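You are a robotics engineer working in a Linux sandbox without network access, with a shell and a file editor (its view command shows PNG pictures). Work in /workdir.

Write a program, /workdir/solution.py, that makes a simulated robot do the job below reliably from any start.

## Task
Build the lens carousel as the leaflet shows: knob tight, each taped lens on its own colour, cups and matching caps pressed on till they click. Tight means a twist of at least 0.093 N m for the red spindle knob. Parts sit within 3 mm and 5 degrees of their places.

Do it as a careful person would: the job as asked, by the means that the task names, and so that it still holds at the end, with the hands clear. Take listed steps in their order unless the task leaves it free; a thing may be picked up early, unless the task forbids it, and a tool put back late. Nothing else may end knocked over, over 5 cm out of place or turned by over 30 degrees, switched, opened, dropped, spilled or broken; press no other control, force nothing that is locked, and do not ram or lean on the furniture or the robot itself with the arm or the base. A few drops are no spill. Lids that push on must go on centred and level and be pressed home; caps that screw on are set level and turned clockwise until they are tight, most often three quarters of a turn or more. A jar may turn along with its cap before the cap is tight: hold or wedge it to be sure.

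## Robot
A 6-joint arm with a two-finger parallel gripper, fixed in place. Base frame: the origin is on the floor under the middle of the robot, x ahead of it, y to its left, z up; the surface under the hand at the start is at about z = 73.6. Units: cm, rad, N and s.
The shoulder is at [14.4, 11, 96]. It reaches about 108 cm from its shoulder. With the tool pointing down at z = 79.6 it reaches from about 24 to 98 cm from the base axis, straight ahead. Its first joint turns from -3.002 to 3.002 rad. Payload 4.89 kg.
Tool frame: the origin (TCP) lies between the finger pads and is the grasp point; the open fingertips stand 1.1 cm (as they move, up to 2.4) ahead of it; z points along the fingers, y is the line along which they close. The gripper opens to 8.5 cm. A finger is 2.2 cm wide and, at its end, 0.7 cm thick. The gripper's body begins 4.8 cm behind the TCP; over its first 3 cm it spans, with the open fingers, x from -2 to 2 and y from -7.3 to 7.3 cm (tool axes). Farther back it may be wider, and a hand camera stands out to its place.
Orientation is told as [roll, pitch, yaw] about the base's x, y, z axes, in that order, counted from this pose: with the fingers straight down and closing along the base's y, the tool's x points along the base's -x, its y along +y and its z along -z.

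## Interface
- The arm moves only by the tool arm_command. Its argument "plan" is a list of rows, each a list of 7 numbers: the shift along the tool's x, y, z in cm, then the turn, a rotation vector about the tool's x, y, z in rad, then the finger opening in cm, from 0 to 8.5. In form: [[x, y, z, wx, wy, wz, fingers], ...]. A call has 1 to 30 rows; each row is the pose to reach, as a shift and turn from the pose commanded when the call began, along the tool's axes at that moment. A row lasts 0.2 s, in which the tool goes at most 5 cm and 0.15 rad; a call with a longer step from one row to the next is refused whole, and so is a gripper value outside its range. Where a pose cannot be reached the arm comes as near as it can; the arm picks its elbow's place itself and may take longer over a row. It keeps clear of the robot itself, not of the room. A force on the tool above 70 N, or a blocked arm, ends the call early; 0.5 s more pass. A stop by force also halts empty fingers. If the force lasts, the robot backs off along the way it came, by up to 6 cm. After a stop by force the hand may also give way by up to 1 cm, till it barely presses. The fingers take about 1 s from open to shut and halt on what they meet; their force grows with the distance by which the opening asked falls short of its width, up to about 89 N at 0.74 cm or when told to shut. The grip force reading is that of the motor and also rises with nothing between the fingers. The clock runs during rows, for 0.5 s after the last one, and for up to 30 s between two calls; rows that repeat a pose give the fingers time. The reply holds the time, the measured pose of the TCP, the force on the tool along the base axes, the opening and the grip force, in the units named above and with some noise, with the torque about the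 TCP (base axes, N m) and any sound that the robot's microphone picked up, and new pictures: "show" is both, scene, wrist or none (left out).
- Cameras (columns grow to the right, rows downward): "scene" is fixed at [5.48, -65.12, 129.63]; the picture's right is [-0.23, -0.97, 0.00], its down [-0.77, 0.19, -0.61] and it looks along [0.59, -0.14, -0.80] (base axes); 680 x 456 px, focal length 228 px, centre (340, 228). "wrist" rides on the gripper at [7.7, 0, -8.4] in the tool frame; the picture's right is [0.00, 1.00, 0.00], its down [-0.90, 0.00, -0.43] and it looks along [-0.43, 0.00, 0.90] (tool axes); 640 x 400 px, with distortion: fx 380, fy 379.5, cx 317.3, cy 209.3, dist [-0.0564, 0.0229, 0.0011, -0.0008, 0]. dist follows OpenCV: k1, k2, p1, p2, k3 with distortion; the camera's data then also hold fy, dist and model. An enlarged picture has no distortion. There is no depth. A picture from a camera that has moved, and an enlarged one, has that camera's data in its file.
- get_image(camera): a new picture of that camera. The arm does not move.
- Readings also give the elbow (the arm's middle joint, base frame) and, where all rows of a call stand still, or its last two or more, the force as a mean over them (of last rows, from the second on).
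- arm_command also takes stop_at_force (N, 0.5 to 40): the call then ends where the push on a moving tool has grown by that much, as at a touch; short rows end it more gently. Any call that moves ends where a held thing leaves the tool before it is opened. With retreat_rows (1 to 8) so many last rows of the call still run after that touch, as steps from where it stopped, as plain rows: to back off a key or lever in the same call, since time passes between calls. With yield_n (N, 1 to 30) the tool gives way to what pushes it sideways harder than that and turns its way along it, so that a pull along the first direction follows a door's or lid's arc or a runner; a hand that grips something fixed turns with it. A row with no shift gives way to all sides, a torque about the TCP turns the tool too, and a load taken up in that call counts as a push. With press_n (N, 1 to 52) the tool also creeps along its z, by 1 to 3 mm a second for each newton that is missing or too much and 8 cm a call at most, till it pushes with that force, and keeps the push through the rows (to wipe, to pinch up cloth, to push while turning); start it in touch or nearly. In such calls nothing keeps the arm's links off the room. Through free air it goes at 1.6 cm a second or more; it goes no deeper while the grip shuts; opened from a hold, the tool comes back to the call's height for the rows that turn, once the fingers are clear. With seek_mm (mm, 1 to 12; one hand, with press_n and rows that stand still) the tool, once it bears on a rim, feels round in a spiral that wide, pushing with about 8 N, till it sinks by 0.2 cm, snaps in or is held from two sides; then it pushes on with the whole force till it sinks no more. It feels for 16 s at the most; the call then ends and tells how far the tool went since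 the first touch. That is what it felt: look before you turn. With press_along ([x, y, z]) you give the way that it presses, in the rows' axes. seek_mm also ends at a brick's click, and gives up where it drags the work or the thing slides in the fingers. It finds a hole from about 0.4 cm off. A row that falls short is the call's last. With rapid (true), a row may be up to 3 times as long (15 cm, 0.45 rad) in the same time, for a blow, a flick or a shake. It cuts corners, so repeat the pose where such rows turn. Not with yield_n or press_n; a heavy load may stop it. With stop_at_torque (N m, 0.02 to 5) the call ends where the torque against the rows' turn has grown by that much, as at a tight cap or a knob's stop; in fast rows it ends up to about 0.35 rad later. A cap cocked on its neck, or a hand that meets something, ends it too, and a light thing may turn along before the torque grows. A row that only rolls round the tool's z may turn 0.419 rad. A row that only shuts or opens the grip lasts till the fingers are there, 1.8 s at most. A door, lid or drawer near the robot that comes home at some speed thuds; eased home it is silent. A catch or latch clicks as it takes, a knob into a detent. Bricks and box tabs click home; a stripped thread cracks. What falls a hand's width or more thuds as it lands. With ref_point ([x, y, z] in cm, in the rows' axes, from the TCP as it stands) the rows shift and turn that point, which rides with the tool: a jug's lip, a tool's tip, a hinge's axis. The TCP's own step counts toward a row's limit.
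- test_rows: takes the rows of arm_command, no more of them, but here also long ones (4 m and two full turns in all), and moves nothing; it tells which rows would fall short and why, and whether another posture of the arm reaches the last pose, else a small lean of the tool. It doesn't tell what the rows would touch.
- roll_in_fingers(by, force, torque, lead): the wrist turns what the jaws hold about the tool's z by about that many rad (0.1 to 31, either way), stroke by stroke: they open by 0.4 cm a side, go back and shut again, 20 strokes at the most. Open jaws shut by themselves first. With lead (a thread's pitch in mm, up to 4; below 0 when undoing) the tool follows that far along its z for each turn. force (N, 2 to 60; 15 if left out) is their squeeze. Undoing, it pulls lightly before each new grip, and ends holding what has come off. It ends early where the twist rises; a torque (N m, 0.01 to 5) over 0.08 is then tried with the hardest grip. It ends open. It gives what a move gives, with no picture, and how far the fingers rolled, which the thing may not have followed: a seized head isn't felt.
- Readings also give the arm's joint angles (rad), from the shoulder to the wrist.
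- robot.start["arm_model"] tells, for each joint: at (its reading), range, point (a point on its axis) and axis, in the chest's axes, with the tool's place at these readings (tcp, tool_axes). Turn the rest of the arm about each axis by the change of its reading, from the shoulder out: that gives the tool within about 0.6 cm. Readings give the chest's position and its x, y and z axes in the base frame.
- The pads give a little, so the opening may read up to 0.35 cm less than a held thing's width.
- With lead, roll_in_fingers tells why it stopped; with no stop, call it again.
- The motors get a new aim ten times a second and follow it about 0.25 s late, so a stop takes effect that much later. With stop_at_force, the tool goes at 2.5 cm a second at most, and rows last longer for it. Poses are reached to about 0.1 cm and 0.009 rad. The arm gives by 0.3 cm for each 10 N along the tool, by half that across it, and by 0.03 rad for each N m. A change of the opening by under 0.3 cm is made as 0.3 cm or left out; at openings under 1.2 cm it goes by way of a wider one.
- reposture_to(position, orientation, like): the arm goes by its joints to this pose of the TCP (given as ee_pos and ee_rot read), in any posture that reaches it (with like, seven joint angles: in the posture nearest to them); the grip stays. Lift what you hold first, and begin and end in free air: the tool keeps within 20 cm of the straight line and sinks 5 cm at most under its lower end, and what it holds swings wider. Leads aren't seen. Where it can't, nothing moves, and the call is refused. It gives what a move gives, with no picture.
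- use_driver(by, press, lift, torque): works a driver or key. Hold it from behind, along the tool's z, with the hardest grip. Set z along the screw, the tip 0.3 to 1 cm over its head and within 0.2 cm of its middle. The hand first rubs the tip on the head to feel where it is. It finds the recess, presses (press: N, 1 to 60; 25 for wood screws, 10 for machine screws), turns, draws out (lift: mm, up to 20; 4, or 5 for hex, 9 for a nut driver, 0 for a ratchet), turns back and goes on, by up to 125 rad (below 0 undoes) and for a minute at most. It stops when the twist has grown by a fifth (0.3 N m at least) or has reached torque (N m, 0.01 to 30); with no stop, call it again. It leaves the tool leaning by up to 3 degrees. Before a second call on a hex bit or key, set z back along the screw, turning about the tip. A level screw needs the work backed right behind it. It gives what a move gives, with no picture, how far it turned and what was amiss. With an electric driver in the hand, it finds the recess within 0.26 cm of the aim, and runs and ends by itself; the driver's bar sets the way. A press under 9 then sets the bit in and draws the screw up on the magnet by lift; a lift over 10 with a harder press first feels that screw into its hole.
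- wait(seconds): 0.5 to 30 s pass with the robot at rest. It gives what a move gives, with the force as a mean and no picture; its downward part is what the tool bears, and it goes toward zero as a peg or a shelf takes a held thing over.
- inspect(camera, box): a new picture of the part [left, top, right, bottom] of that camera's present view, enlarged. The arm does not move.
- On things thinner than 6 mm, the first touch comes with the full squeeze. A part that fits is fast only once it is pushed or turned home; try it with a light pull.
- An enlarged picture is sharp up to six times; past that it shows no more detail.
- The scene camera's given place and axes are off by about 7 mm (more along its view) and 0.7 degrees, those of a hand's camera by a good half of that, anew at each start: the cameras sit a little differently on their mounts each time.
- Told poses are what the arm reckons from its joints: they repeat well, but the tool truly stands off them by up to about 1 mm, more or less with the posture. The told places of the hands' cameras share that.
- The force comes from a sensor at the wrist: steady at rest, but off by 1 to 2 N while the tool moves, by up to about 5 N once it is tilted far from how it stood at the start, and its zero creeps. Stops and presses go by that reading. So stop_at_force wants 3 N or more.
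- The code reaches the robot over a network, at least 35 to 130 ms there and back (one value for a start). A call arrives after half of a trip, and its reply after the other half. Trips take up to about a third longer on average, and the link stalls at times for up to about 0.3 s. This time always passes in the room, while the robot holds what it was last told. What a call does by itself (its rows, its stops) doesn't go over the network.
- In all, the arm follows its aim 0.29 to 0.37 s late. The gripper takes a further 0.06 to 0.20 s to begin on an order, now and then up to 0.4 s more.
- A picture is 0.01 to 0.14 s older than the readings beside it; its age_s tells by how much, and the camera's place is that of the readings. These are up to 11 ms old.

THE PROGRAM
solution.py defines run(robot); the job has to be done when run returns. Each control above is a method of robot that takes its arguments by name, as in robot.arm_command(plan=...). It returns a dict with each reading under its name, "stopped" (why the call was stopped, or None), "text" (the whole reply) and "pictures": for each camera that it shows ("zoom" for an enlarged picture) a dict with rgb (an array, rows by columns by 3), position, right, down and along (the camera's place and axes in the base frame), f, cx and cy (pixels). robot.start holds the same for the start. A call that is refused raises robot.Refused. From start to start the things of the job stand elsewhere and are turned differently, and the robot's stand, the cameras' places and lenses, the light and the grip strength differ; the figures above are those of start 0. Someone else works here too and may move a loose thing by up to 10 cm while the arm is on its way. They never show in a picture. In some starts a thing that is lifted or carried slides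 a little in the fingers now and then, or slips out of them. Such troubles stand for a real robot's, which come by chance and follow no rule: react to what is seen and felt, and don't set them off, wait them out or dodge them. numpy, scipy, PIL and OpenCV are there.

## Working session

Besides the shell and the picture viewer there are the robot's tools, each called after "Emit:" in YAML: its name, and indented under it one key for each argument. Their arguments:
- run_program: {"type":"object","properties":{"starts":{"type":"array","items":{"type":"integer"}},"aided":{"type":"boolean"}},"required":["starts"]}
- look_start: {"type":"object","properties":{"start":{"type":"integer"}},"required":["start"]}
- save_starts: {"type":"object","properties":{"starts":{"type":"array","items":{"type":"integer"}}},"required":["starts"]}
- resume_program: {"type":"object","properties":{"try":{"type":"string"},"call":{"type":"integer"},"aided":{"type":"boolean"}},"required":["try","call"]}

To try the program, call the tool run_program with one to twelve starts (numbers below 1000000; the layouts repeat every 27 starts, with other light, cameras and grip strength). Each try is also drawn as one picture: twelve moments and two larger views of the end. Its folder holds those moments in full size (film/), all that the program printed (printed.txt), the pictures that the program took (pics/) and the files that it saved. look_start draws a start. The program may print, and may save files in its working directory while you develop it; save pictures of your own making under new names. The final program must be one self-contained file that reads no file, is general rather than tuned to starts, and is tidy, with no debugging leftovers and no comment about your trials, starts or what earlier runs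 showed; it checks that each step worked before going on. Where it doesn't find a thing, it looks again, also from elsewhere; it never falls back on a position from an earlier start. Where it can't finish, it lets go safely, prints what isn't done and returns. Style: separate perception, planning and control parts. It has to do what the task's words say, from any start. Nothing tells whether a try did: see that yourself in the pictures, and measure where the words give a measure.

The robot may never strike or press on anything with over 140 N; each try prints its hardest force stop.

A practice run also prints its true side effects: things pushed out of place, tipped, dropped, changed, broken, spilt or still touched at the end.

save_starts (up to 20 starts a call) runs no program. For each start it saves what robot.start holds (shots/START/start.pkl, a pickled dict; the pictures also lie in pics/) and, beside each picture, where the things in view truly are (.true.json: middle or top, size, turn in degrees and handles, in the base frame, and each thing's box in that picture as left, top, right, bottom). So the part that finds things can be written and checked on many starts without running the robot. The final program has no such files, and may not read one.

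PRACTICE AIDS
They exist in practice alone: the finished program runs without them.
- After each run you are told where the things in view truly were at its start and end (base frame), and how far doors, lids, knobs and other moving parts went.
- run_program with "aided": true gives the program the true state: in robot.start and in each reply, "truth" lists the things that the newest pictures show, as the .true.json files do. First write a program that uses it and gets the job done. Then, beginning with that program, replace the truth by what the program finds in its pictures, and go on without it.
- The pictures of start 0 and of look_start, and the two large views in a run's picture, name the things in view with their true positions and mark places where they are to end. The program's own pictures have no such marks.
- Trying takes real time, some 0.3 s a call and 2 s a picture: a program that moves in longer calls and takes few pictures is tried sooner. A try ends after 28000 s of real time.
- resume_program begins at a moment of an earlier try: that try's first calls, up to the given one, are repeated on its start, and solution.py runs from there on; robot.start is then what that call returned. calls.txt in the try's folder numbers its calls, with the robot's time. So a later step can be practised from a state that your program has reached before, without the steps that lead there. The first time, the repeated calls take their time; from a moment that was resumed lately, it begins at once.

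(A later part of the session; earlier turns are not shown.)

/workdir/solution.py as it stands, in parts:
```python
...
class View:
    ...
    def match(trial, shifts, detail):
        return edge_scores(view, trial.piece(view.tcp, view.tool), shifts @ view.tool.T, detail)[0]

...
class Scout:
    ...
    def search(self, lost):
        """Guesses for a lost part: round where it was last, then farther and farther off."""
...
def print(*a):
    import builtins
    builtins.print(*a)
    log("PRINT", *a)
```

Emit:
run_program:
  starts: [27,30,31,33,34,35,39,41,42,43,44,46]

```text
start 27: the program ran to its end; ended at 1334 s after 787 calls; force stops 0; side effects: none; picture: runs/030_start27/film.png
truly, at the start (base frame, cm): iron carousel foot middle [41.5, -53.7, 77.8], turned -132.0 degrees; nylon glide ring middle [68.1, -30.3, 74.2], turned -127.0 degrees; pegged wooden platter middle [70.8, -53.5, 75.5], turned 128.0 degrees; brass collar middle [39.9, -38.6, 74.0], turned 173.0 degrees; blue-taped lens middle [32.2, -85.1, 76.5], turned 33.0 degrees; green-taped lens middle [25.8, -61.5, 76.9], turned -153.0 degrees; yellow-taped lens middle [52.8, -65.4, 75.9], turned -29.0 degrees; white-taped lens middle [21.3, -72.5, 77.2], turned 143.0 degrees; red spindle knob middle [48.8, -42.5, 74.6], turned 33.0 degrees; grey lens cup middle [59.3, -34.4, 74.6], turned 156.0 degrees; blue-dotted cap middle [22.9, -86.9, 74.2], turned 175.0 degrees; grey lens cup middle [32.0, -41.0, 74.6], turned 149.0 degrees; green-dotted cap middle [6.8, -60.8, 74.2], turned 35.0 degrees; grey lens cup middle [22.2, -51.0, 74.6], turned 72.0 degrees; yellow-dotted cap middle [6.9, -75.8, 74.2], turned -125.0 degrees; grey lens cup middle [14.3, -66.4,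 74.6], turned -48.0 degrees
truly, at the end (base frame, cm): pegged wooden platter middle [41.4, -53.6, 78.3], turned 100.0 degrees; blue-taped lens middle [46.8, -57.3, 81.5], turned 78.0 degrees; green-taped lens middle [45.2, -48.1, 81.9], turned -150.0 degrees; yellow-taped lens middle [36.0, -49.8, 80.9], turned -35.0 degrees; white-taped lens middle [37.6, -59.1, 82.2], turned 158.0 degrees; red spindle knob middle [41.4, -53.6, 82.1], turned 74.0 degrees; grey lens cup middle [45.2, -48.2, 78.6], turned 112.0 degrees; blue-dotted cap middle [46.8, -57.3, 84.2], turned -160.0 degrees; grey lens cup middle [37.6, -59.0, 78.6], turned 141.0 degrees; green-dotted cap middle [45.2, -48.1, 85.0], turned 73.0 degrees; grey lens cup middle [36.0, -49.8, 78.6], turned 91.0 degrees; yellow-dotted cap middle [36.0, -49.8, 83.1], turned -96.0 degrees; grey lens cup middle [46.8, -57.4, 78.6], turned -28.0 degrees; white-dotted cap middle [37.6, -59.1, 85.7], turned 30.0 degrees
The carousel is built.

start 30: the program ran to its end; ended at 1546 s after 859 calls; force stops 0; side effects: none; picture: runs/030_start30/film.png
truly, at the start (base frame, cm): iron carousel foot middle [54.2, -42.6, 77.4], turned -129.0 degrees; nylon glide ring middle [63.8, 0.3, 73.8], turned -49.0 degrees; pegged wooden platter middle [78.6, -25.5, 75.1], turned -48.0 degrees; brass collar middle [54.5, -28.1, 73.6], turned 87.0 degrees; blue-taped lens middle [33.6, -47.2, 76.1], turned 2.0 degrees; green-taped lens middle [38.4, -59.7, 76.5], turned -28.0 degrees; yellow-taped lens middle [66.4, -48.4, 75.6], turned 62.0 degrees; white-taped lens middle [25.3, -81.2, 76.9], turned -123.0 degrees; red spindle knob middle [67.3, -36.6, 74.2], turned -54.0 degrees; grey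 lens cup middle [48.3, -22.3, 74.3], turned -53.0 degrees; blue-dotted cap middle [30.2, -66.9, 73.8], turned 168.0 degrees; grey lens cup middle [35.8, -37.0, 74.3], turned -68.0 degrees; green-dotted cap middle [24.9, -52.1, 73.8], turned -37.0 degrees; grey lens cup middle [53.5, -62.0, 74.3], turned -25.0 degrees; yellow-dotted cap middle [17.4, -69.5, 73.8], turned 90.0 degrees; grey lens cup middle [45.1, -51.8, 74.3], turned -92.0 degrees
truly, at the end (base frame, cm): pegged wooden platter middle [49.4, -36.6, 77.9], turned -83.0 degrees; brass collar middle [49.4, -36.6, 80.2], turned 134.0 degrees; blue-taped lens middle [44.2, -32.6, 81.1], turned 39.0 degrees; green-taped lens middle [45.3, -41.9, 81.5], turned -39.0 degrees; yellow-taped lens middle [54.6, -40.7, 80.6], turned 61.0 degrees; white-taped lens middle [53.5, -31.4, 81.9], turned -88.0 degrees; red spindle knob middle [49.4, -36.6, 81.7], turned -82.0 degrees; grey lens cup middle [53.4, -31.4, 78.3], turned -73.0 degrees; blue-dotted cap middle [44.2, -32.6, 83.8], turned -171.0 degrees; grey lens cup middle [44.2, -32.5, 78.3], turned -59.0 degrees; green-dotted cap middle [45.3, -41.9, 84.7], turned -13.0 degrees; grey lens cup middle [45.3, -41.8, 78.3], turned -55.0 degrees; yellow-dotted cap middle [54.6, -40.7, 82.8], turned 131.0 degrees; grey lens cup middle [54.6, -40.7, 78.3], turned -59.0 degrees; white-dotted cap middle [53.5, -31.4, 85.4], turned -37.0 degrees; leaflet middle [65.3, -76.2, 86.5], turned -123.0 degrees
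Trying again: the white-dotted cap slipped out of the fingers.
Trying again: the white-dotted cap slipped out of the fingers.
The carousel is built.

start 31: the program ran to its end; ended at 1412 s after 792 calls; force stops 0; side effects: none; picture: runs/030_start31/film.png
truly, at the start (base frame, cm): iron carousel foot middle [58.5, -51.1, 78.0], turned 48.0 degrees; nylon glide ring middle [66.2, -10.1, 74.4], turned -75.0 degrees; pegged wooden platter middle [75.1, -32.2, 75.7], turned 79.0 degrees; brass collar middle [53.3, -15.6, 74.2], turned -54.0 degrees; blue-taped lens middle [35.0, -46.9, 76.7], turned -115.0 degrees; green-taped lens middle [13.6, -64.0, 77.1], turned 128.0 degrees; yellow-taped lens middle [36.8, -57.5, 76.1], turned -51.0 degrees; white-taped lens middle [45.9, -67.1, 77.4], turned 20.0 degrees; red spindle knob middle [40.9, -36.2, 74.8], turned 151.0 degrees; grey lens cup middle [48.6, -20.3, 74.8], turned 42.0 degrees; blue-dotted cap middle [20.2, -73.7, 74.4], turned -69.0 degrees; grey lens cup middle [53.4, -35.4, 74.8], turned 131.0 degrees; green-dotted cap middle [13.9, -48.3, 74.4], turned -133.0 degrees; grey lens cup middle [45.0, -43.7, 74.8], turned 161.0 degrees; yellow-dotted cap middle [24.8, -40.2, 74.4], turned 116.0 degrees; grey lens cup middle [33.2, -65.6, 74.8], turned 99.0 degrees
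truly, at the end (base frame, cm): pegged wooden platter middle [58.5, -51.1, 78.5], turned 56.0 degrees; brass collar middle [58.5, -51.1, 80.8], turned -119.0 degrees; blue-taped lens middle [59.8, -57.6, 81.7], turned -114.0 degrees; green-taped lens middle [65.0, -49.8, 82.1], turned -172.0 degrees; yellow-taped lens middle [57.1, -44.6, 81.2], turned -59.0 degrees; white-taped lens middle [51.9, -52.4, 82.5], turned 28.0 degrees; red spindle knob middle [58.5, -51.1, 82.3], turned 162.0 degrees; grey lens cup middle [59.8, -57.6, 78.9], turned 28.0 degrees; blue-dotted cap middle [59.8, -57.6, 84.4], turned -37.0 degrees; grey lens cup middle [57.2, -44.6, 78.9], turned 125.0 degrees; green-dotted cap middle [65.0, -49.8, 85.2], turned -83.0 degrees; grey lens cup middle [52.0, -52.4, 78.9], turned 174.0 degrees; yellow-dotted cap middle [57.1, -44.6, 83.3], turned 147.0 degrees; grey lens cup middle [64.9, -49.8, 78.9], turned 144.0 degrees; white-dotted cap middle [51.9, -52.4, 85.9], turned -32.0 degrees
The carousel is built.

start 33: the program ran to its end; ended at 1517 s after 818 calls; force stops 0; side effects: none; picture: runs/030_start33/film.png
truly, at the start (base frame, cm): iron carousel foot middle [75.9, -45.2, 78.0], turned -125.0 degrees; nylon glide ring middle [67.0, -10.6, 74.4], turned -161.0 degrees; pegged wooden platter middle [82.2, -21.6, 75.7], turned -123.0 degrees; brass collar middle [69.7, -31.3, 74.2], turned -71.0 degrees; blue-taped lens middle [32.3, -63.6, 76.7], turned 32.0 degrees; green-taped lens middle [47.1, -59.4, 77.1], turned 73.0 degrees; yellow-taped lens middle [51.1, -68.0, 76.2], turned 49.0 degrees; white-taped lens middle [62.9, -55.6, 77.5], turned -2.0 degrees; red spindle knob middle [59.5,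 -30.3, 74.8], turned -35.0 degrees; grey lens cup middle [37.5, -51.3, 74.9], turned -77.0 degrees; blue-dotted cap middle [46.6, -77.2, 74.4], turned -36.0 degrees; grey lens cup middle [47.0, -34.3, 74.9], turned 169.0 degrees; green-dotted cap middle [41.2, -83.5, 74.4], turned -23.0 degrees; grey lens cup middle [63.0, -38.6, 74.9], turned 49.0 degrees; yellow-dotted cap middle [58.8, -71.0, 74.4], turned 18.0 degrees; grey lens cup middle [50.2, -44.8, 74.9], turned -46.0 degrees
truly, at the end (base frame, cm): pegged wooden platter middle [75.8, -45.2, 78.5], turned -145.0 degrees; brass collar middle [75.8, -45.2, 80.8], turned -83.0 degrees; blue-taped lens middle [77.1, -38.7, 81.7], turned 16.0 degrees; green-taped lens middle [69.3, -44.0, 82.1], turned 92.0 degrees; yellow-taped lens middle [74.6, -51.7, 81.2], turned 15.0 degrees; white-taped lens middle [82.4, -46.3, 82.5], turned 10.0 degrees; red spindle knob middle [75.8, -45.1, 82.3], turned -42.0 degrees; grey lens cup middle [77.0, -38.7, 78.9], turned -67.0 degrees; blue-dotted cap middle [77.1, -38.7, 84.4], turned -3.0 degrees; grey lens cup middle [74.7, -51.6, 78.9], turned 161.0 degrees; green-dotted cap middle [69.3, -44.0, 85.2], turned 11.0 degrees; grey lens cup middle [82.3, -46.3, 78.9], turned 50.0 degrees; yellow-dotted cap middle [74.6, -51.7, 83.3], turned 34.0 degrees; grey lens cup middle [69.4, -44.0, 78.9], turned 9.0 degrees; white-dotted cap middle [82.4, -46.3, 85.9], turned 171.0 degrees
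Trying again: the cup is not where it was.
The carousel is built.

start 34: the program ran to its end; ended at 1568 s after 855 calls; force stops 0; side effects: none; picture: runs/030_start34/film.png
truly, at the start (base frame, cm): iron carousel foot middle [55.8, -51.0, 78.8], turned -44.0 degrees; nylon glide ring middle [55.5, -27.6, 75.2], turned 159.0 degrees; pegged wooden platter middle [76.3, -36.3, 76.5], turned 105.0 degrees; brass collar middle [65.4, -20.8, 75.0], turned -91.0 degrees; blue-taped lens middle [19.5, -43.5, 77.5], turned 27.0 degrees; green-taped lens middle [21.7, -56.3, 77.9], turned -133.0 degrees; yellow-taped lens middle [39.1, -55.9, 77.0], turned -175.0 degrees; white-taped lens middle [15.4, -81.0, 78.3], turned -101.0 degrees; red spindle knob middle [44.9, -22.2, 75.6], turned -16.0 degrees; grey lens cup middle [37.7, -29.6, 75.7], turned -79.0 degrees; blue-dotted cap middle [36.8, -68.8, 75.2], turned 139.0 degrees; grey lens cup middle [43.3, -41.0, 75.7], turned 58.0 degrees; green-dotted cap middle [14.3, -62.2, 75.2], turned 35.0 degrees; grey lens cup middle [28.8, -40.7, 75.7], turned -3.0 degrees; yellow-dotted cap middle [14.8, -51.3, 75.2], turned -157.0 degrees; grey lens cup middle [47.6, -62.9, 75.7], turned 95.0 degrees
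truly, at the end (base frame, cm): pegged wooden platter middle [55.9, -50.9, 79.3], turned 71.0 degrees; brass collar middle [55.9, -50.9, 81.6], turned -133.0 degrees; blue-taped lens middle [58.7, -56.9, 82.5], turned 75.0 degrees; green-taped lens middle [61.8, -48.1, 82.9], turned -72.0 degrees; yellow-taped lens middle [53.1, -45.0, 82.0], turned -161.0 degrees; white-taped lens middle [50.0, -53.8, 83.3], turned -70.0 degrees; red spindle knob middle [55.9, -50.9, 83.1], turned -39.0 degrees; grey lens cup middle [61.8, -48.0, 79.7], turned -33.0 degrees; blue-dotted cap middle [58.7, -56.9, 85.2], turned 158.0 degrees; grey lens cup middle [53.0, -45.0, 79.7], turned 68.0 degrees; green-dotted cap middle [61.8, -48.1, 86.0], turned 54.0 degrees; grey lens cup middle [58.7, -56.9, 79.7], turned 54.0 degrees; yellow-dotted cap middle [53.1, -45.0, 84.1], turned -82.0 degrees; grey lens cup middle [49.9, -53.8, 79.7], turned 176.0 degrees; white-dotted cap middle [50.0, -53.8, 86.7], turned 165.0 degrees; leaflet middle [55.6, -81.9, 87.9], turned -137.0 degrees
Trying again: the yellow-dotted cap slipped out of the fingers.
Trying again: the green-dotted cap slipped out of the fingers.
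The carousel is built.

start 35: the program ran to its end; ended at 1491 s after 837 calls; force stops 0; side effects: none; picture: runs/030_start35/film.png
truly, at the start (base frame, cm): iron carousel foot middle [48.1, -60.6, 78.9], turned 125.0 degrees; nylon glide ring middle [67.0, -30.3, 75.3], turned 59.0 degrees; pegged wooden platter middle [70.9, -55.5, 76.6], turned -146.0 degrees; brass collar middle [35.2, -55.4, 75.1], turned 136.0 degrees; blue-taped lens middle [4.3, -68.6, 77.6], turned -53.0 degrees; green-taped lens middle [19.9, -95.7, 78.0], turned -36.0 degrees; yellow-taped lens middle [39.1, -72.9, 77.1], turned -95.0 degrees; white-taped lens middle [29.3, -86.4, 78.4], turned -9.0 degrees; red spindle knob middle [62.1, -42.6, 75.7], turned -9.0 degrees; grey lens cup middle [52.6, -38.1, 75.8], turned 149.0 degrees; blue-dotted cap middle [14.1, -85.3, 75.3], turned 11.0 degrees; grey lens cup middle [43.2, -41.1, 75.8], turned 71.0 degrees; green-dotted cap middle [18.0, -70.1, 75.3], turned -147.0 degrees; grey lens cup middle [28.3, -65.6, 75.8], turned -2.0 degrees; yellow-dotted cap middle [23.4, -77.3, 75.3], turned -73.0 degrees; grey lens cup middle [21.1, -55.8, 75.8], turned 57.0 degrees
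truly, at the end (base frame, cm): pegged wooden platter middle [48.1, -60.6, 79.4], turned 126.0 degrees; brass collar middle [48.1, -60.6, 81.7], turned 105.0 degrees; blue-taped lens middle [54.7, -61.6, 82.7], turned 29.0 degrees; green-taped lens middle [49.1, -54.0, 83.1], turned 154.0 degrees; yellow-taped lens middle [41.6, -59.5, 82.1], turned -54.0 degrees; white-taped lens middle [47.1, -67.1, 83.4], turned 7.0 degrees; red spindle knob middle [48.1, -60.6, 83.2], turned -24.0 degrees; grey lens cup middle [49.1, -54.1, 79.8], turned -61.0 degrees; blue-dotted cap middle [54.7, -61.6, 85.4], turned 61.0 degrees; grey lens cup middle [47.1, -67.1, 79.8], turned 68.0 degrees; green-dotted cap middle [49.1, -54.0, 86.2], turned 45.0 degrees; grey lens cup middle [41.6, -59.6, 79.8], turned 26.0 degrees; yellow-dotted cap middle [41.6, -59.5, 84.3], turned -58.0 degrees; grey lens cup middle [54.6, -61.6, 79.8], turned 142.0 degrees; white-dotted cap middle [47.1, -67.1, 86.9], turned -180.0 degrees
The carousel is built.

start 39: the program ran to its end; ended at 1479 s after 844 calls; force stops 0; side effects: none; picture: runs/030_start39/film.png
truly, at the start (base frame, cm): iron carousel foot middle [64.7, -57.8, 79.0], turned -145.0 degrees; nylon glide ring middle [72.7, -19.5, 75.4], turned -67.0 degrees; pegged wooden platter middle [79.0, -38.5, 76.7], turned 153.0 degrees; brass collar middle [63.2, -28.1, 75.2], turned -155.0 degrees; blue-taped lens middle [50.2, -68.3, 77.7], turned -85.0 degrees; green-taped lens middle [31.6, -60.8, 78.1], turned -139.0 degrees; yellow-taped lens middle [43.2, -58.4, 77.2], turned -115.0 degrees; white-taped lens middle [38.8, -80.3, 78.5], turned 117.0 degrees; red spindle knob middle [61.7, -17.0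, 75.8], turned 68.0 degrees; grey lens cup middle [55.7, -24.1, 75.9], turned 63.0 degrees; blue-dotted cap middle [31.6, -75.1, 75.4], turned 108.0 degrees; grey lens cup middle [49.0, -41.6, 75.9], turned -146.0 degrees; green-dotted cap middle [21.1, -67.9, 75.4], turned 72.0 degrees; grey lens cup middle [38.6, -48.3, 75.9], turned 48.0 degrees; yellow-dotted cap middle [58.4, -46.2, 75.4], turned 137.0 degrees; grey lens cup middle [25.0, -54.2, 75.9], turned -155.0 degrees
truly, at the end (base frame, cm): pegged wooden platter middle [64.7, -57.8, 79.5], turned 133.0 degrees; blue-taped lens middle [71.4, -58.0, 82.7], turned -26.0 degrees; green-taped lens middle [65.0, -51.3, 83.1], turned -114.0 degrees; yellow-taped lens middle [58.0, -57.6, 82.2], turned -96.0 degrees; white-taped lens middle [64.5, -64.4, 83.5], turned 137.0 degrees; red spindle knob middle [64.7, -57.8, 83.3], turned 38.0 degrees; grey lens cup middle [64.9, -51.2, 79.9], turned 58.0 degrees; blue-dotted cap middle [71.4, -58.0, 85.4], turned 139.0 degrees; grey lens cup middle [64.5, -64.4, 79.9], turned -152.0 degrees; green-dotted cap middle [65.0, -51.3, 86.2], turned 108.0 degrees; grey lens cup middle [58.1, -57.6, 79.9], turned 71.0 degrees; yellow-dotted cap middle [58.0, -57.6, 84.3], turned 127.0 degrees; grey lens cup middle [71.3, -58.0, 79.9], turned -117.0 degrees; white-dotted cap middle [64.5, -64.4, 86.9], turned -111.0 degrees
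The carousel is built.

start 41: the program ran to its end; ended at 1324 s after 759 calls; force stops 0; side effects: none; picture: runs/030_start41/film.png
truly, at the start (base frame, cm): iron carousel foot middle [63.3, -43.8, 77.4], turned -128.0 degrees; nylon glide ring middle [63.9, -4.4, 73.8], turned -44.0 degrees; pegged wooden platter middle [79.4, -21.2, 75.1], turned -29.0 degrees; brass collar middle [65.1, -31.0, 73.6], turned -92.0 degrees; blue-taped lens middle [37.8, -54.6, 76.1], turned -55.0 degrees; green-taped lens middle [43.2, -77.3, 76.5], turned 0.0 degrees; yellow-taped lens middle [57.6, -57.4, 75.6], turned 46.0 degrees; white-taped lens middle [79.9, -46.0, 76.9], turned 55.0 degrees; red spindle knob middle [74.9, -37.0, 74.2], turned -113.0 degrees; grey lens cup middle [55.7, -29.8, 74.3], turned 75.0 degrees; blue-dotted cap middle [51.0, -66.0, 73.8], turned -88.0 degrees; grey lens cup middle [49.8, -50.7, 74.3], turned -40.0 degrees; green-dotted cap middle [33.9, -64.3, 73.8], turned 168.0 degrees; grey lens cup middle [47.6, -36.1, 74.3], turned -155.0 degrees; yellow-dotted cap middle [54.7, -75.4, 73.8], turned 147.0 degrees; grey lens cup middle [28.9, -74.2, 74.3], turned 5.0 degrees
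truly, at the end (base frame, cm): pegged wooden platter middle [63.3, -43.8, 77.9], turned -63.0 degrees; brass collar middle [63.3, -43.8, 80.2], turned -51.0 degrees; blue-taped lens middle [57.0, -41.6, 81.1], turned -9.0 degrees; green-taped lens middle [61.2, -50.1, 81.5], turned 11.0 degrees; yellow-taped lens middle [69.6, -45.8, 80.6], turned 85.0 degrees; white-taped lens middle [65.4, -37.5, 81.9], turned 35.0 degrees; red spindle knob middle [63.3, -43.8, 81.7], turned 169.0 degrees; grey lens cup middle [69.6, -45.8, 78.3], turned 70.0 degrees; blue-dotted cap middle [57.0, -41.7, 83.9], turned -72.0 degrees; grey lens cup middle [65.4, -37.5, 78.3], turned -105.0 degrees; green-dotted cap middle [61.2, -50.1, 84.7], turned -168.0 degrees; grey lens cup middle [61.2, -50.0, 78.3], turned -167.0 degrees; yellow-dotted cap middle [69.6, -45.8, 82.8], turned 97.0 degrees; grey lens cup middle [57.0, -41.7, 78.3], turned 74.0 degrees; white-dotted cap middle [65.4, -37.5, 85.4], turned 134.0 degrees
Trying again: the cup is not where it was.
The carousel is built.

start 42: the program ran to its end; ended at 1451 s after 789 calls; force stops 0; side effects: none; picture: runs/030_start42/film.png
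truly, at the start (base frame, cm): iron carousel foot middle [67.3, -50.6, 78.1], turned -140.0 degrees; nylon glide ring middle [74.9, -17.5, 74.5], turned -117.0 degrees; pegged wooden platter middle [88.0, -31.9, 75.8], turned -50.0 degrees; brass collar middle [46.6, -36.5, 74.3], turned 129.0 degrees; blue-taped lens middle [49.9, -77.3, 76.8], turned 76.0 degrees; green-taped lens middle [44.4, -61.9, 77.2], turned -170.0 degrees; yellow-taped lens middle [51.5, -46.6, 76.3], turned 138.0 degrees; white-taped lens middle [37.2, -82.3, 77.6], turned 153.0 degrees; red spindle knob middle [65.2, -21.5, 74.9], turned 97.0 degrees; grey lens cup middle [67.5, -30.2, 75.0], turned -118.0 degrees; blue-dotted cap middle [36.9, -68.3, 74.5], turned -121.0 degrees; grey lens cup middle [56.8, -36.3, 75.0], turned -59.0 degrees; green-dotted cap middle [29.3, -65.5, 74.5], turned -41.0 degrees; grey lens cup middle [43.2, -43.3, 75.0], turned 46.0 degrees; yellow-dotted cap middle [32.3, -74.6, 74.5], turned -110.0 degrees; grey lens cup middle [37.8, -53.0, 75.0], turned 37.0 degrees
truly, at the end (base frame, cm): pegged wooden platter middle [67.4, -50.5, 78.6], turned -74.0 degrees; brass collar middle [67.4, -50.5, 80.9], turned 135.0 degrees; blue-taped lens middle [61.5, -47.3, 81.8], turned 112.0 degrees; green-taped lens middle [64.2, -56.4, 82.2], turned -174.0 degrees; yellow-taped lens middle [73.2, -53.7, 81.3], turned 144.0 degrees; white-taped lens middle [70.6, -44.7, 82.6], turned 168.0 degrees; red spindle knob middle [67.4, -50.5, 82.4], turned 74.0 degrees; grey lens cup middle [73.2, -53.7, 79.0], turned -132.0 degrees; blue-dotted cap middle [61.5, -47.3, 84.6], turned -96.0 degrees; grey lens cup middle [70.6, -44.7, 79.0], turned -88.0 degrees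; green-dotted cap middle [64.2, -56.4, 85.4], turned -23.0 degrees; grey lens cup middle [64.2, -56.3, 79.0], turned 31.0 degrees; yellow-dotted cap middle [73.2, -53.7, 83.5], turned -78.0 degrees; grey lens cup middle [61.6, -47.3, 79.0], turned 54.0 degrees; white-dotted cap middle [70.6, -44.7, 86.1], turned 162.0 degrees
Trying again: the white-dotted cap is not where it was.
The carousel is built.

start 43: the program ran to its end; ended at 1438 s after 833 calls; force stops 0; side effects: none; picture: runs/030_start43/film.png
truly, at the start (base frame, cm): iron carousel foot middle [60.1, -51.5, 77.2], turned -133.0 degrees; nylon glide ring middle [71.8, -21.3, 73.6], turned -175.0 degrees; pegged wooden platter middle [82.4, -37.1, 74.9], turned 154.0 degrees; brass collar middle [64.9, -25.5, 73.4], turned 144.0 degrees; blue-taped lens middle [72.9, -59.7, 75.9], turned 105.0 degrees; green-taped lens middle [26.5, -72.2, 76.3], turned -140.0 degrees; yellow-taped lens middle [65.9, -72.1, 75.3], turned 139.0 degrees; white-taped lens middle [45.5, -76.7, 76.6], turned -4.0 degrees; red spindle knob middle [58.1, -20.8, 74.0], turned 146.0 degrees; grey lens cup middle [56.2, -29.4, 74.0], turned -41.0 degrees; blue-dotted cap middle [53.5, -66.0, 73.6], turned 105.0 degrees; grey lens cup middle [46.4, -40.1, 74.0], turned 40.0 degrees; green-dotted cap middle [33.5, -57.6, 73.6], turned -156.0 degrees; grey lens cup middle [41.1, -49.3, 74.0], turned 103.0 degrees; yellow-dotted cap middle [44.0, -95.6, 73.6], turned 121.0 degrees; grey lens cup middle [32.3, -79.2, 74.0], turned -64.0 degrees
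truly, at the end (base frame, cm): pegged wooden platter middle [60.0, -51.5, 77.7], turned 136.0 degrees; brass collar middle [60.0, -51.5, 80.0], turned 124.0 degrees; blue-taped lens middle [66.7, -51.5, 80.9], turned 151.0 degrees; green-taped lens middle [60.0, -44.9, 81.3], turned -107.0 degrees; yellow-taped lens middle [53.5, -51.6, 80.4], turned 131.0 degrees; white-taped lens middle [60.2, -58.2, 81.7], turned 11.0 degrees; red spindle knob middle [60.1, -51.5, 81.5], turned 131.0 degrees; grey lens cup middle [60.0, -44.9, 78.1], turned -48.0 degrees; blue-dotted cap middle [66.7, -51.5, 83.6], turned 129.0 degrees; grey lens cup middle [60.1, -58.1, 78.1], turned 44.0 degrees; green-dotted cap middle [60.0, -44.9, 84.4], turned -132.0 degrees; grey lens cup middle [53.4, -51.6, 78.1], turned 127.0 degrees; yellow-dotted cap middle [53.5, -51.6, 82.5], turned -67.0 degrees; grey lens cup middle [66.6, -51.5, 78.1], turned -23.0 degrees; white-dotted cap middle [60.2, -58.2, 85.1], turned 30.0 degrees
The carousel is built.

start 44: the program ran to its end; ended at 1389 s after 805 calls; force stops 0; side effects: none; picture: runs/030_start44/film.png
truly, at the start (base frame, cm): iron carousel foot middle [68.4, -47.2, 78.7], turned -44.0 degrees; nylon glide ring middle [59.9, -8.0, 75.1], turned 11.0 degrees; pegged wooden platter middle [77.7, -16.6, 76.4], turned -48.0 degrees; brass collar middle [63.9, -29.2, 74.9], turned 159.0 degrees; blue-taped lens middle [50.5, -32.2, 77.4], turned 13.0 degrees; green-taped lens middle [36.1, -78.6, 77.8], turned -3.0 degrees; yellow-taped lens middle [42.7, -58.4, 76.9], turned 49.0 degrees; white-taped lens middle [56.5, -68.0, 78.2], turned 159.0 degrees; red spindle knob middle [56.2, -25.9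, 75.5], turned -165.0 degrees; grey lens cup middle [54.1, -16.9, 75.6], turned 32.0 degrees; blue-dotted cap middle [47.2, -73.4, 75.1], turned 86.0 degrees; grey lens cup middle [59.2, -38.3, 75.6], turned 48.0 degrees; green-dotted cap middle [43.4, -45.1, 75.1], turned 75.0 degrees; grey lens cup middle [55.4, -53.6, 75.6], turned 89.0 degrees; yellow-dotted cap middle [29.4, -60.1, 75.1], turned -145.0 degrees; grey lens cup middle [27.2, -49.0, 75.6], turned -163.0 degrees
truly, at the end (base frame, cm): pegged wooden platter middle [68.5, -47.2, 79.2], turned -78.0 degrees; brass collar middle [68.5, -47.1, 81.5], turned 143.0 degrees; blue-taped lens middle [63.0, -43.6, 82.4], turned 29.0 degrees; green-taped lens middle [64.9, -52.7, 82.8], turned -2.0 degrees; yellow-taped lens middle [74.0, -50.8, 81.9], turned 70.0 degrees; white-taped lens middle [72.2, -41.6, 83.2], turned 146.0 degrees; red spindle knob middle [68.4, -47.2, 83.0], turned -127.0 degrees; grey lens cup middle [74.0, -50.8, 79.6], turned 24.0 degrees; blue-dotted cap middle [63.0, -43.6, 85.2], turned 109.0 degrees; grey lens cup middle [64.8, -52.7, 79.6], turned 23.0 degrees; green-dotted cap middle [64.9, -52.7, 86.0], turned 83.0 degrees; grey lens cup middle [72.1, -41.6, 79.6], turned 4.0 degrees; yellow-dotted cap middle [74.0, -50.8, 84.1], turned -81.0 degrees; grey lens cup middle [63.0, -43.5, 79.6], turned -125.0 degrees; white-dotted cap middle [72.2, -41.6, 86.7], turned 174.0 degrees
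Trying again: the yellow-dotted cap is not where it was.
The carousel is built.

start 46: the program ran to its end; ended at 1337 s after 770 calls; force stops 0; side effects: none; picture: runs/030_start46/film.png
truly, at the start (base frame, cm): iron carousel foot middle [67.1, -44.1, 77.7], turned 161.0 degrees; nylon glide ring middle [68.7, -0.3, 74.1], turned 103.0 degrees; pegged wooden platter middle [75.7, -20.9, 75.4], turned 39.0 degrees; brass collar middle [61.5, -7.1, 73.9], turned -120.0 degrees; blue-taped lens middle [48.2, -71.9, 76.4], turned 118.0 degrees; green-taped lens middle [44.2, -40.7, 76.8], turned 143.0 degrees; yellow-taped lens middle [59.5, -57.5, 75.9], turned -84.0 degrees; white-taped lens middle [21.5, -68.1, 77.2], turned 9.0 degrees; red spindle knob middle [58.8, -32.9, 74.5], turned 25.0 degrees; grey lens cup middle [52.4, -26.5, 74.6], turned 71.0 degrees; blue-dotted cap middle [35.3, -79.4, 74.1], turned -174.0 degrees; grey lens cup middle [41.6, -31.2, 74.6], turned -101.0 degrees; green-dotted cap middle [29.0, -58.9, 74.1], turned 68.0 degrees; grey lens cup middle [34.5, -44.3, 74.6], turned -3.0 degrees; yellow-dotted cap middle [39.4, -60.8, 74.1], turned 46.0 degrees; grey lens cup middle [46.9, -56.5, 74.6], turned -13.0 degrees
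truly, at the end (base frame, cm): pegged wooden platter middle [67.1, -44.1, 78.2], turned 18.0 degrees; blue-taped lens middle [64.1, -50.1, 81.4], turned 74.0 degrees; green-taped lens middle [73.1, -47.1, 81.8], turned 163.0 degrees; yellow-taped lens middle [70.1, -38.1, 80.9], turned 13.0 degrees; white-taped lens middle [61.1, -41.1, 82.2], turned 49.0 degrees; red spindle knob middle [67.1, -44.1, 82.0], turned 26.0 degrees; grey lens cup middle [61.2, -41.2, 78.6], turned 72.0 degrees; blue-dotted cap middle [64.1, -50.1, 84.1], turned -147.0 degrees; grey lens cup middle [73.0, -47.1, 78.6], turned -86.0 degrees; green-dotted cap middle [73.1, -47.1, 84.9], turned 102.0 degrees; grey lens cup middle [64.1, -50.0, 78.6], turned 30.0 degrees; yellow-dotted cap middle [70.1, -38.1, 83.0], turned 77.0 degrees; grey lens cup middle [70.0, -38.2, 78.6], turned -26.0 degrees; white-dotted cap middle [61.1, -41.1, 85.6], turned 43.0 degrees
The carousel is built.
```

```bash
cd /workdir && head -22 runs/030_start30/log.txt | cut -c1-200; grep -n -B4 -A8 "PRINT Trying" runs/030_start30/log.txt | grep -v same/slid | cut -c1-160; ls runs/030_start30/film
```

```text
swing [-1.88 0.43]
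cal [0.37 -0.16 -0.39] [-3.35 5.11 -5.34] [45.05 -51.83 73.24] cup [0.55 0.68 0.66 0.58 0.59 0.63 0.62 0.65]
survey 19 [[platter 0.64] [green-do 0.73] [blue-dot 0.72] [yellow-d 0.72] [white-do 0.71] [glide ri 0.72] [foot 0.55] [cup 0.60] [cup 0.58] [cup 0.57] [cup 0.57] [blue-tap 0.52] [knob 0.74] [green-ta 
room 1354 1394
== fit glide ring 123.50 call 95
fix foot [49.30 -36.51 73.24] [0.01 -0.01 0.00] 0.62 1.00 @v000
fix glide ring [63.79 0.32 73.24] [0.01 0.06 0.00] 0.74 1.00 @v001
fix glide ring [63.76 0.31 73.24] [-0.03 -0.00 0.00] 0.68 1.00 @v002
grasp [63.78 0.33 75.57] -0.15 0 [35.32 -0.23 -0.08] False
  same/slid 0.72 0.74 [-0.03 -0.00 0.05] 0.00
hold [-0.01 0.01 0.01] 0.01 0.72 5.52 @v003
carry [49.28 -36.50 85.18] -1.01 0.01 [34.99 -0.94 0.08]
  same/slid 0.78 0.79 [-0.01 -0.00 0.01] -0.00
hold [0.00 0.02 0.00] 0.00 0.78 5.52 @v004
  same/slid 0.73 0.73 [-0.02 0.00 0.02] -0.00
hold [-0.00 -0.05 0.01] 0.00 0.73 5.52 @v005
down [0.05 0.03 0.04] [-0.41 0.16 0.72] False
fix glide ring [49.37 -36.52 74.84] [0.07 -0.01 0.00] 0.83 1.00 @v006
== fit platter 184.50 call 128
shift aside cup
fix cup [35.74 -37.04 73.24] [-0.02 0.01 0.00] 0.57 1.00 @v007
fix cup [35.77 -37.02 73.24] [0.02 0.02 0.00] 0.50 1.00 @v008
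207-hold [-0.05 0.02 0.09] -0.00 0.76 4.39 @v100
208-carry [53.40 -31.50 89.29] -0.90 -0.00 [33.07 -0.82 0.08]
209-  stop: stopped in row 16: the held thing left the tool; the commanded pose is now the measured one [58.97 -54.14 77.38] 3.73 None
210:PRINT Trying again: the white-dotted cap slipped out of the fingers.
211-  scrutinise 0.79 [[0.79 184.43 1.00] [0.34 39.04 -1.00]]
212-locate white-dotted cap 0.75 [56.70 -57.28 73.81] [0.00 0.00 1.00] 0.79 @v101
213-fix white-taped lens [53.45 -31.49 78.24] [0.02 0.01 0.00] 0.59 0.97 @v102
214-fix white-dotted cap [56.70 -57.26 73.24] [0.01 0.02 0.00] 0.84 1.00 @v103
215-fix white-dotted cap [56.68 -57.25 73.24] [-0.03 0.01 0.00] 0.71 0.98 @v104
216-grasp [56.75 -57.26 75.66] -0.53 0 [16.27 -1.02 -0.49] False
218-hold [-0.04 0.02 0.12] 0.00 0.65 4.49 @v105
219-carry [53.45 -31.51 89.28] -0.59 0.00 [33.15 -0.82 -0.24]
220-  stop: stopped in row 20: the held thing left the tool; the commanded pose is now the measured one [65.25 -37.11 79.37] 3.68 None
221:PRINT Trying again: the white-dotted cap slipped out of the fingers.
222-  scrutinise 0.76 [[0.76 174.11 1.00] [0.32 31.30 -1.00]]
223-locate white-dotted cap 0.74 [63.95 -39.51 73.81] [0.00 0.00 1.00] 0.76 @v106
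224-fix white-taped lens [53.45 -31.52 78.24] [-0.00 -0.03 0.00] 0.56 0.91 @v107
225-fix white-dotted cap [63.98 -39.50 73.24] [0.03 0.01 0.00] 0.82 1.00 @v108
226-fix white-dotted cap [63.96 -39.48 73.24] [-0.01 0.01 0.00] 0.72 1.00 @v109
227-grasp [63.92 -39.50 75.68] -2.95 0 [22.72 -0.79 2.16] False
229-hold [-0.00 -0.00 0.11] -0.01 0.73 4.44 @v110
00_0s.png
01_43s.png
02_85s.png
03_146s.png
04_211s.png
05_293s.png
06_407s.png
07_705s.png
08_922s.png
09_1136s.png
10_1334s.png
11_1546s.png
```

View /workdir/runs/030_start30/film.png

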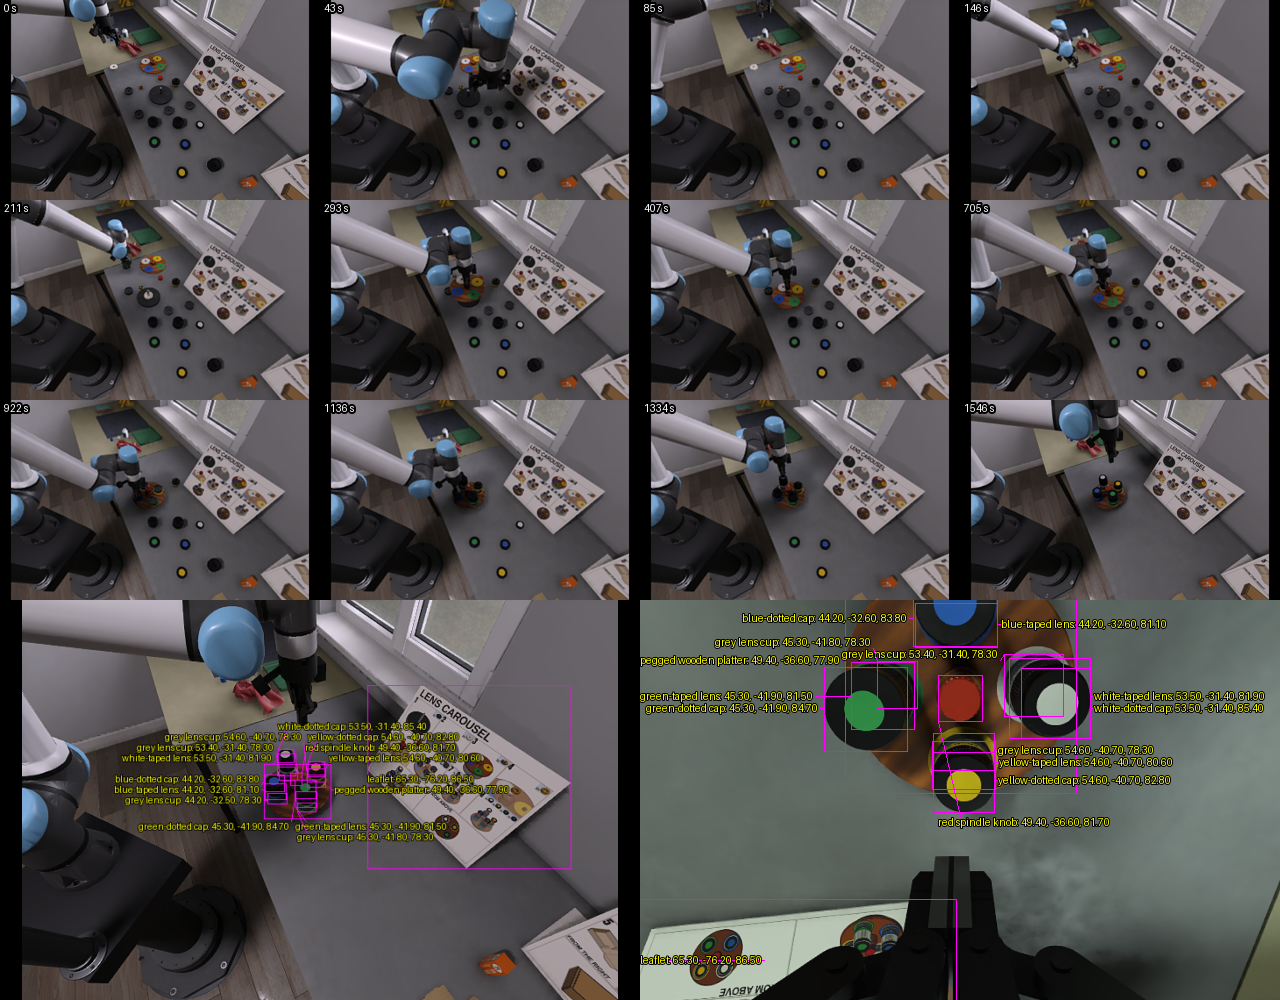

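```bash
cd /workdir && cp -r src src_v2 && cat > final.py <<'EOF'
"""Builds the final solution.py from src/, without the practice logging."""
import ast,glob,re,collections
text=''.join(open(f).read() for f in sorted(glob.glob('src/[a-y]_*.py')))
lines=[l for l in text.split('\n') if not re.match(r'\s*log\(',l)]
text='\n'.join(lines).rstrip()+'\n'
open('solution.py','w').write(text)
tree=ast.parse(text)
words=collections.Counter(re.findall(r'[A-Za-z_]\w*',re.sub(r'""".*?"""','',text,flags=re.S)))
for n in ast.walk(tree):
    if isinstance(n,(ast.FunctionDef,ast.ClassDef)) and words[n.name]<2 and n.name!='run': print('unused def',n.name)
    if isinstance(n,ast.alias) and words[n.asname or n.name]<2: print('unused import',n.name)
    if isinstance(n,ast.Attribute) and isinstance(n.ctx,ast.Store) and words[n.attr]<2: print('unused attr',n.attr)
    if isinstance(n,ast.FunctionDef):
        loads={m.id for m in ast.walk(n) if isinstance(m,ast.Name) and isinstance(m.ctx,ast.Load)}
        st={m.id for m in ast.walk(n) if isinstance(m,ast.Name) and isinstance(m.ctx,ast.Store)}|{a.arg for a in n.args.args}
        for x in st-loads-{'_','self'}: print('unused local',n.name,x)
for n in tree.body:
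    if isinstance(n,ast.Assign):
        for t in ast.walk(n.targets[0]):
            if isinstance(t,ast.Name) and words[t.id]<2: print('unused const',t.id)
L=[len(l) for l in text.split('\n')]
print(len(L),'lines; over 100:',sum(x>100 for x in L),'over 110:',sum(x>110 for x in L),'max',max(L))
print([i+1 for i,l in enumerate(text.split('\n')) if re.search(r'(?<![.\w])log\(',l)])
EOF
python3 final.py; awk 'length>100 {print FILENAME": "FNR": "$0}' solution.py | cut -c13-
```

```text
2105 lines; over 100: 80 over 110: 11 max 116
[]
 164:     "knob", [(0, 1.5), (0.4, 1.5), (0.4, 0.08), (0.48, 0), (1.6, 0), (1.6, 1.9), (1.52, 2.0), (0, 2.0)],
 296:         swing = (tool_axes(0, self.lean)[2] - tool_axes(0, self.lean + tilt)[2]) * self.shape.height / 2
 339:             cv2.circle(self.covered, (round(x), round(y)), math.ceil(reach * self.scale(point)), 1, -1)
 420:     found = sample(view.field(detail * view.scale(piece.middle)), view.pixels(points + shifts[:, None]))
 447:     offset = offsets[best + 3] + 0.25 * (after - before) / np.maximum(2 * peak - before - after, 1e-9)
 450:     return points[good], (pixels + normals * offset[:, None])[good], (normals * weight[:, None])[good]
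 537:     hue, saturation, value = cv2.cvtColor(rgb[None].astype(np.float32) / 255, cv2.COLOR_RGB2HSV)[0].T
 542:         washed_out = 0.8 * ramp(rgb[:, :2].min(1) / 255, 0.93, 0.98) * (colour in ("yellow", "brass"))
 572:     """The piece's best place nearby, scored by edges and colours, and the share of it that shows."""
 643:         if piece.score > least and piece.shape in wanted and not any(overlap(piece, p) for p in chosen):
 674:         pairs = [(best.queryIdx, best.trainIdx) for best, second in cv2.BFMatcher().knnMatch(codes, codes2, k=2)
 681:             meet = (abs(across @ (eye2 - eye)) / np.sqrt(spread) < 0.15) & (reach > 8) & (spread > 0.01)
 691:     """Points that fill in the printed boards, such as the leaflet, that the cloud shows in patches."""
 713:             boards.append(middle + cells[:, :1] * along + (table + cells[:, 1:] - middle[2]) * rise / rise[2])
 731:     same, same_score = polish(hold.slid(level[match(hold, level, 0.03).argmax()], 0), [0.1, 0.1, 0.004, 0.002])
 739:     doubt = 0.02 + 0.1 * np.linalg.norm(slid.offset - same.offset) + 0.25 * abs(slid.lean - same.lean)
 764:     best, second = sorted(((first - np.arange(4)) % 4 for first in range(4)), key=merit, reverse=True)[:2]
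 838:     return scene(adjust(scene, np.array([0.4, 0.4, 0.8, 0.15, 0.15]), (3.5, 2.5, 1.5), others))[0][1]
 844:     if any(np.linalg.norm(other.middle - piece.middle) < 1.2 and abs(other.shape.radius - piece.shape.radius) < 0.7
 847:     return table - 0.6 < piece.rims()[:, 2].min() < max([table] + [other.crown[2] for other in near]) + 0.6
 868:         for piece in spot_fallen(view, shape, np.arange(table + 1.5, max(tops + [table + 2]) + 1, 3.0)):
 875:     return distinct([piece for piece in guesses if piece.score > 0.2 and may_rest(piece, table, others)], 1.5)[:3]
 887:         return best_first(shift_to_fit(views, piece, shifts, 0.6 * step, others) for piece in pieces)
 894:         return (piece.score - 0.25) * sum(len(visible_outline(view, piece, others)[0]) for view in views)
 898:                for spin in np.linspace(0, 2 * math.pi, 1 + int(26 * math.sin(tilt)), endpoint=False)]
 901:     upright = scored(shift_to_fit(views, upright, grid(*2 * [steps(0.7, 0.05)], [0.0]), 0.04, others))
 947:         """The first joint's angle, and the middles of the wrist's three joints from the hand back."""
 1015:         table = np.column_stack([np.interp(rows, effort, column) for column in (*tcps.T, yaws, leans)])
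 1031:     near = (columns[:, :2] > points[:, :2].min(0) - reach) & (columns[:, :2] < points[:, :2].max(0) + reach)
 1052:     return np.array([max(-cv2.pointPolygonTest(hull, (float(x), float(y)), True), 0) for x, y, _ in points])
 1057:     return min((option for option in options if option[0] < math.inf), key=lambda o: o[0], default=None)
 1076:         return (2 * max(1.6 - room, 0) ** 2 + 4 * (room < 0.1) + 0.1 * abs(last) + 0.3 * max(3 - spare, 0)
 1084:         return cheapest((self.cost(pose, hand, rise, columns), pose) for pose in poses) or (math.inf, None)
 1087:         return next((abs(lean) for lean in LEANS if self.stance(planned_hold(shape, lean), place, rise)[1]), 0.0)
 1105:         """The hold and pose in which to take a fallen part so that it can be turned most upright."""
 1113:                 axes, level = tool_axes(yaw, lean), wrap(lean + math.atan2(axis @ heading(yaw), axis[2]))
 1117:                 for side, depth in grid([0.7 * math.sin(lean), 0.75, -0.75], [1.0, 0.7, 0.45, 0.25, 0.1]):
 1121:                     options.append((penalty, Hold(shape, (piece.place - tcp) @ axes, level), Pose(tcp, yaw, lean)))
 1124:             if penalty < best[0] and (cost := penalty + self.cost(pose, hand, 7, self.columns)) < best[0]:
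 1129:         """The pose in which to lay a held part on the table: upright if it can be, else on its side."""
 1140:                 cost = self.cost(pose, hand, 4, self.columns) + 8 * abs(tilt) + 2 * outward + 0.1 * rank
 1147:         holds = (Hold(shape, np.array([0.45 * np.sign(lean), 0, tip_ahead(0)]), lean) for lean in LEANS)
 1152:         spots = grid(*(np.arange(ground[:, k].min(), ground[:, k].max(), 2.5) for k in (0, 1)), [self.table])
 1156:         merit = np.minimum(room, 6) - 0.15 * np.maximum(abs(distance - 66) - 5, 0) - 0.03 * apart(spots, near)
 1194:         level += max(0, *(lift_needed(linkage.points(pose, body), columns, floor) for pose in across))
 1195:     corners = [start] + [raised(pose) for pose in (start, goal) if level > pose.tcp[2] + 0.1] + [goal]
 1203:     cells = grid(*(np.arange(corners[:, k].min() - 3, corners[:, k].max() + 3, 1.5) for k in (0, 1)),
 1206:     toll = 1 + (ramp(beside - radius, 4.0, 0.5) ** 2 * (3 - above)).max(1) + outside(cells, ground) ** 2 / 4
 1221:     """Poses along a track, no higher than they need be: a part that slips out has not far to fall."""
 1228:     lifts = maximum_filter1d([lift_needed(linkage.points(pose, body), columns, floor) for pose in poses], 5)
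 1232:         route += linkage.line(here, there, 2.0) + [there] * int(abs(there.tcp[2] - here.tcp[2]) > 1.5)
 1331:                 reply = self.robot.test_rows(plan=[self.row(p.tcp - self.tcp, p.axes) for p in poses])
 1342:         return self.send([self.row(-depth * UP) for depth in depths + [distance] * 2], stop_at_force=limit)
 1345:         """Brings the held part over a place; the joints stick a little, so it eases them to and fro."""
 1353:             self.send([self.row(shift + size * sway) for size in (0.13, -0.1, 0.07, -0.04, 0, 0, 0)])
 1373:         fast = self.send([self.row(rise * UP) for rise in np.linspace(0, distance, 5)[1:]], stop_at_force=10)
 1380:         self.note(self.robot.roll_in_fingers(by=angle, force=15, torque=0.08, lead=math.copysign(lead, angle)))
 1453:                 return depth * at_height(piece.middle - platter.place, 0) / apart(piece.middle, platter.place)
 1492:         self.travel(viewpoint(self.linkage, self.arm.body(), bench.columns(), bench.table + SAFE_HEIGHT,
 1559:                     bearings = [self.linkage.bearing(piece.place) for piece in candidates if piece.score > 0.5]
 1561:                     if not min(bearings) - margin < self.linkage.bearing(pose.tcp) < max(bearings) + margin:
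 1653:         view = self.close_up(arm.held.middle, max(before.shape.width, before.shape.height) / 2 + 1.5)
 1658:         return np.linalg.norm(hold.offset - before.offset) > 0.3 or abs(hold.lean - before.lean) > 0.04
 1668:         tcp = self.linkage.spot(bearing, np.clip(distance, 42, 84), self.bench.table + SURVEY_HEIGHT)
 1677:         for point in [lost.middle, *sorted(bench.ground, key=lambda place: apart(place, lost.middle))]:
 1690:             self.go_and_look(piece, Pose(piece.middle, self.linkage.bearing(piece.middle) + twist, 0.15))
 1691:             views.append(self.close_up(piece.middle, max(piece.shape.radius, piece.shape.height / 2) + 2.2))
 1697:             if self.linkage.posture(Pose(guess.middle, self.linkage.bearing(guess.middle), 0.7))[0] < 0:
 1729:         discs = score > 0.15 and name_discs([self.close_up(place, 3.6) for place in places], places, tall)
 1731:             bench.move_carousel(0, bench.angle_between(bench.discs["blue"].place, discs["blue"].place))
 1738:         """Measures a piece of the carousel, with the hand turned as stance() says, or else crosswise."""
 1749:             crosswise = Pose(pose.tcp, pose.yaw + math.copysign(1.5, self.linkage.posture(pose)[2]), 0)
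 1821:             track = bare_track(arm.hold.shape.radius, bench.columns(), bench.ground, arm.tcp, goal.tcp)
 1842:             planner.columns = np.vstack([planner.columns, [*bench.built[0].place + UP, PLATTER.radius + 1]])
 1844:         self.carry(lambda: need(planner.rest(arm.hold, spots), "lay the part down").shifted(CARRY_HEIGHT * UP))
 1858:                 self.scout.travel(self.linkage.within_reach(arm.pose.shifted(at_height(spot - arm.held.middle, 0))))
 1859:         arm.feel_down(self.linkage.points(arm.pose, hand_points(arm.width))[:, 2].min() - bench.table - 0.3)
 1954:         rise = max(p.top[2] for p in bench.built if apart(p.place, seat.place) < 1) + 1.2 - seat.place[2]
 1992:             if piece.shape is not PLATTER and apart(piece.place, self.bench.built[0].place) < PLATTER.radius + room:
 2005:             if not arm.feel_down(0.75) or arm.press(lambda: arm.held.place[2] < max(near, start - 0.8), 12):
```

```bash
cd /workdir && cat e1.py | head -60; grep -h "^moved" runs/02[3-9]_*/log.txt runs/030_*/log.txt | cut -c1-120 | head -20; grep -c "^cal" runs/0[23]*_*/log.txt | grep -v ":1"; python3 -c "import numpy;print(numpy.__version__)"
```

```text
def tr(reply, *names):
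    return [(t["yaw"]) for t in reply.get("truth", []) if any(n in t["name"] for n in names)]


def run(robot):
    arm = Arm(robot)
    r = robot.get_image(camera="wrist")
    log([t for t in r["truth"] if "knob" in t["name"]][0])
    c = np.array([t for t in r["truth"] if "knob" in t["name"]][0]["centre"])
    b = arm.linkage.bearing(c)
    arm.grip(4.6)
    arm.glide(Pose(arm.tcp, b + 2.3, 0))
    arm.grip(2.9)
    log(arm.reply["moment"], arm.force)
    for k in range(6):
        stopped = arm.send([arm.row(np.zeros(3), arm.axes @ turn(0.03 * n * UP)) for n in range(1, 31)], stop_at_torque=0.06, show="wrist")
        log(arm.pose.yaw - b, arm.reply["moment"], arm.force, arm.reply["stopped"], tr(arm.reply, "knob", "foot"))
        if stopped: break
    for k in range(20):
        arm.send([arm.row(np.zeros(3), arm.axes @ turn(0.06 * UP))] * 3, show="wrist")
        log(arm.pose.yaw - b, arm.reply["moment"], arm.force, arm.reply.get("heard"), tr(arm.reply, "knob", "foot"))
    arm.grip(4.6)
    log(arm.reply["moment"], tr(robot.get_image(camera="wrist"), "knob", "foot"))
moved knob [56.70 -65.19 74.67] [54.96 -63.38 74.67] 0.47
moved knob [54.96 -63.38 74.67] [56.74 -65.20 74.67] 0.69
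moved cup [37.48 -51.39 73.81] [40.45 -41.09 73.81] 0.70
moved blue-taped lens [50.52 -46.82 73.85] [45.64 -39.27 73.85] 0.59
runs/021_start16/log.txt:0
runs/022_start2/log.txt:0
runs/023_start2/log.txt:0
runs/025_start18/log.txt:3
runs/025_start4/log.txt:3
runs/026_start7/log.txt:2
runs/027_start7/log.txt:2
runs/028_start7/log.txt:2
runs/029_start40/log.txt:2
runs/030_start42/log.txt:2
runs/030_start44/log.txt:2
2.3.5
```

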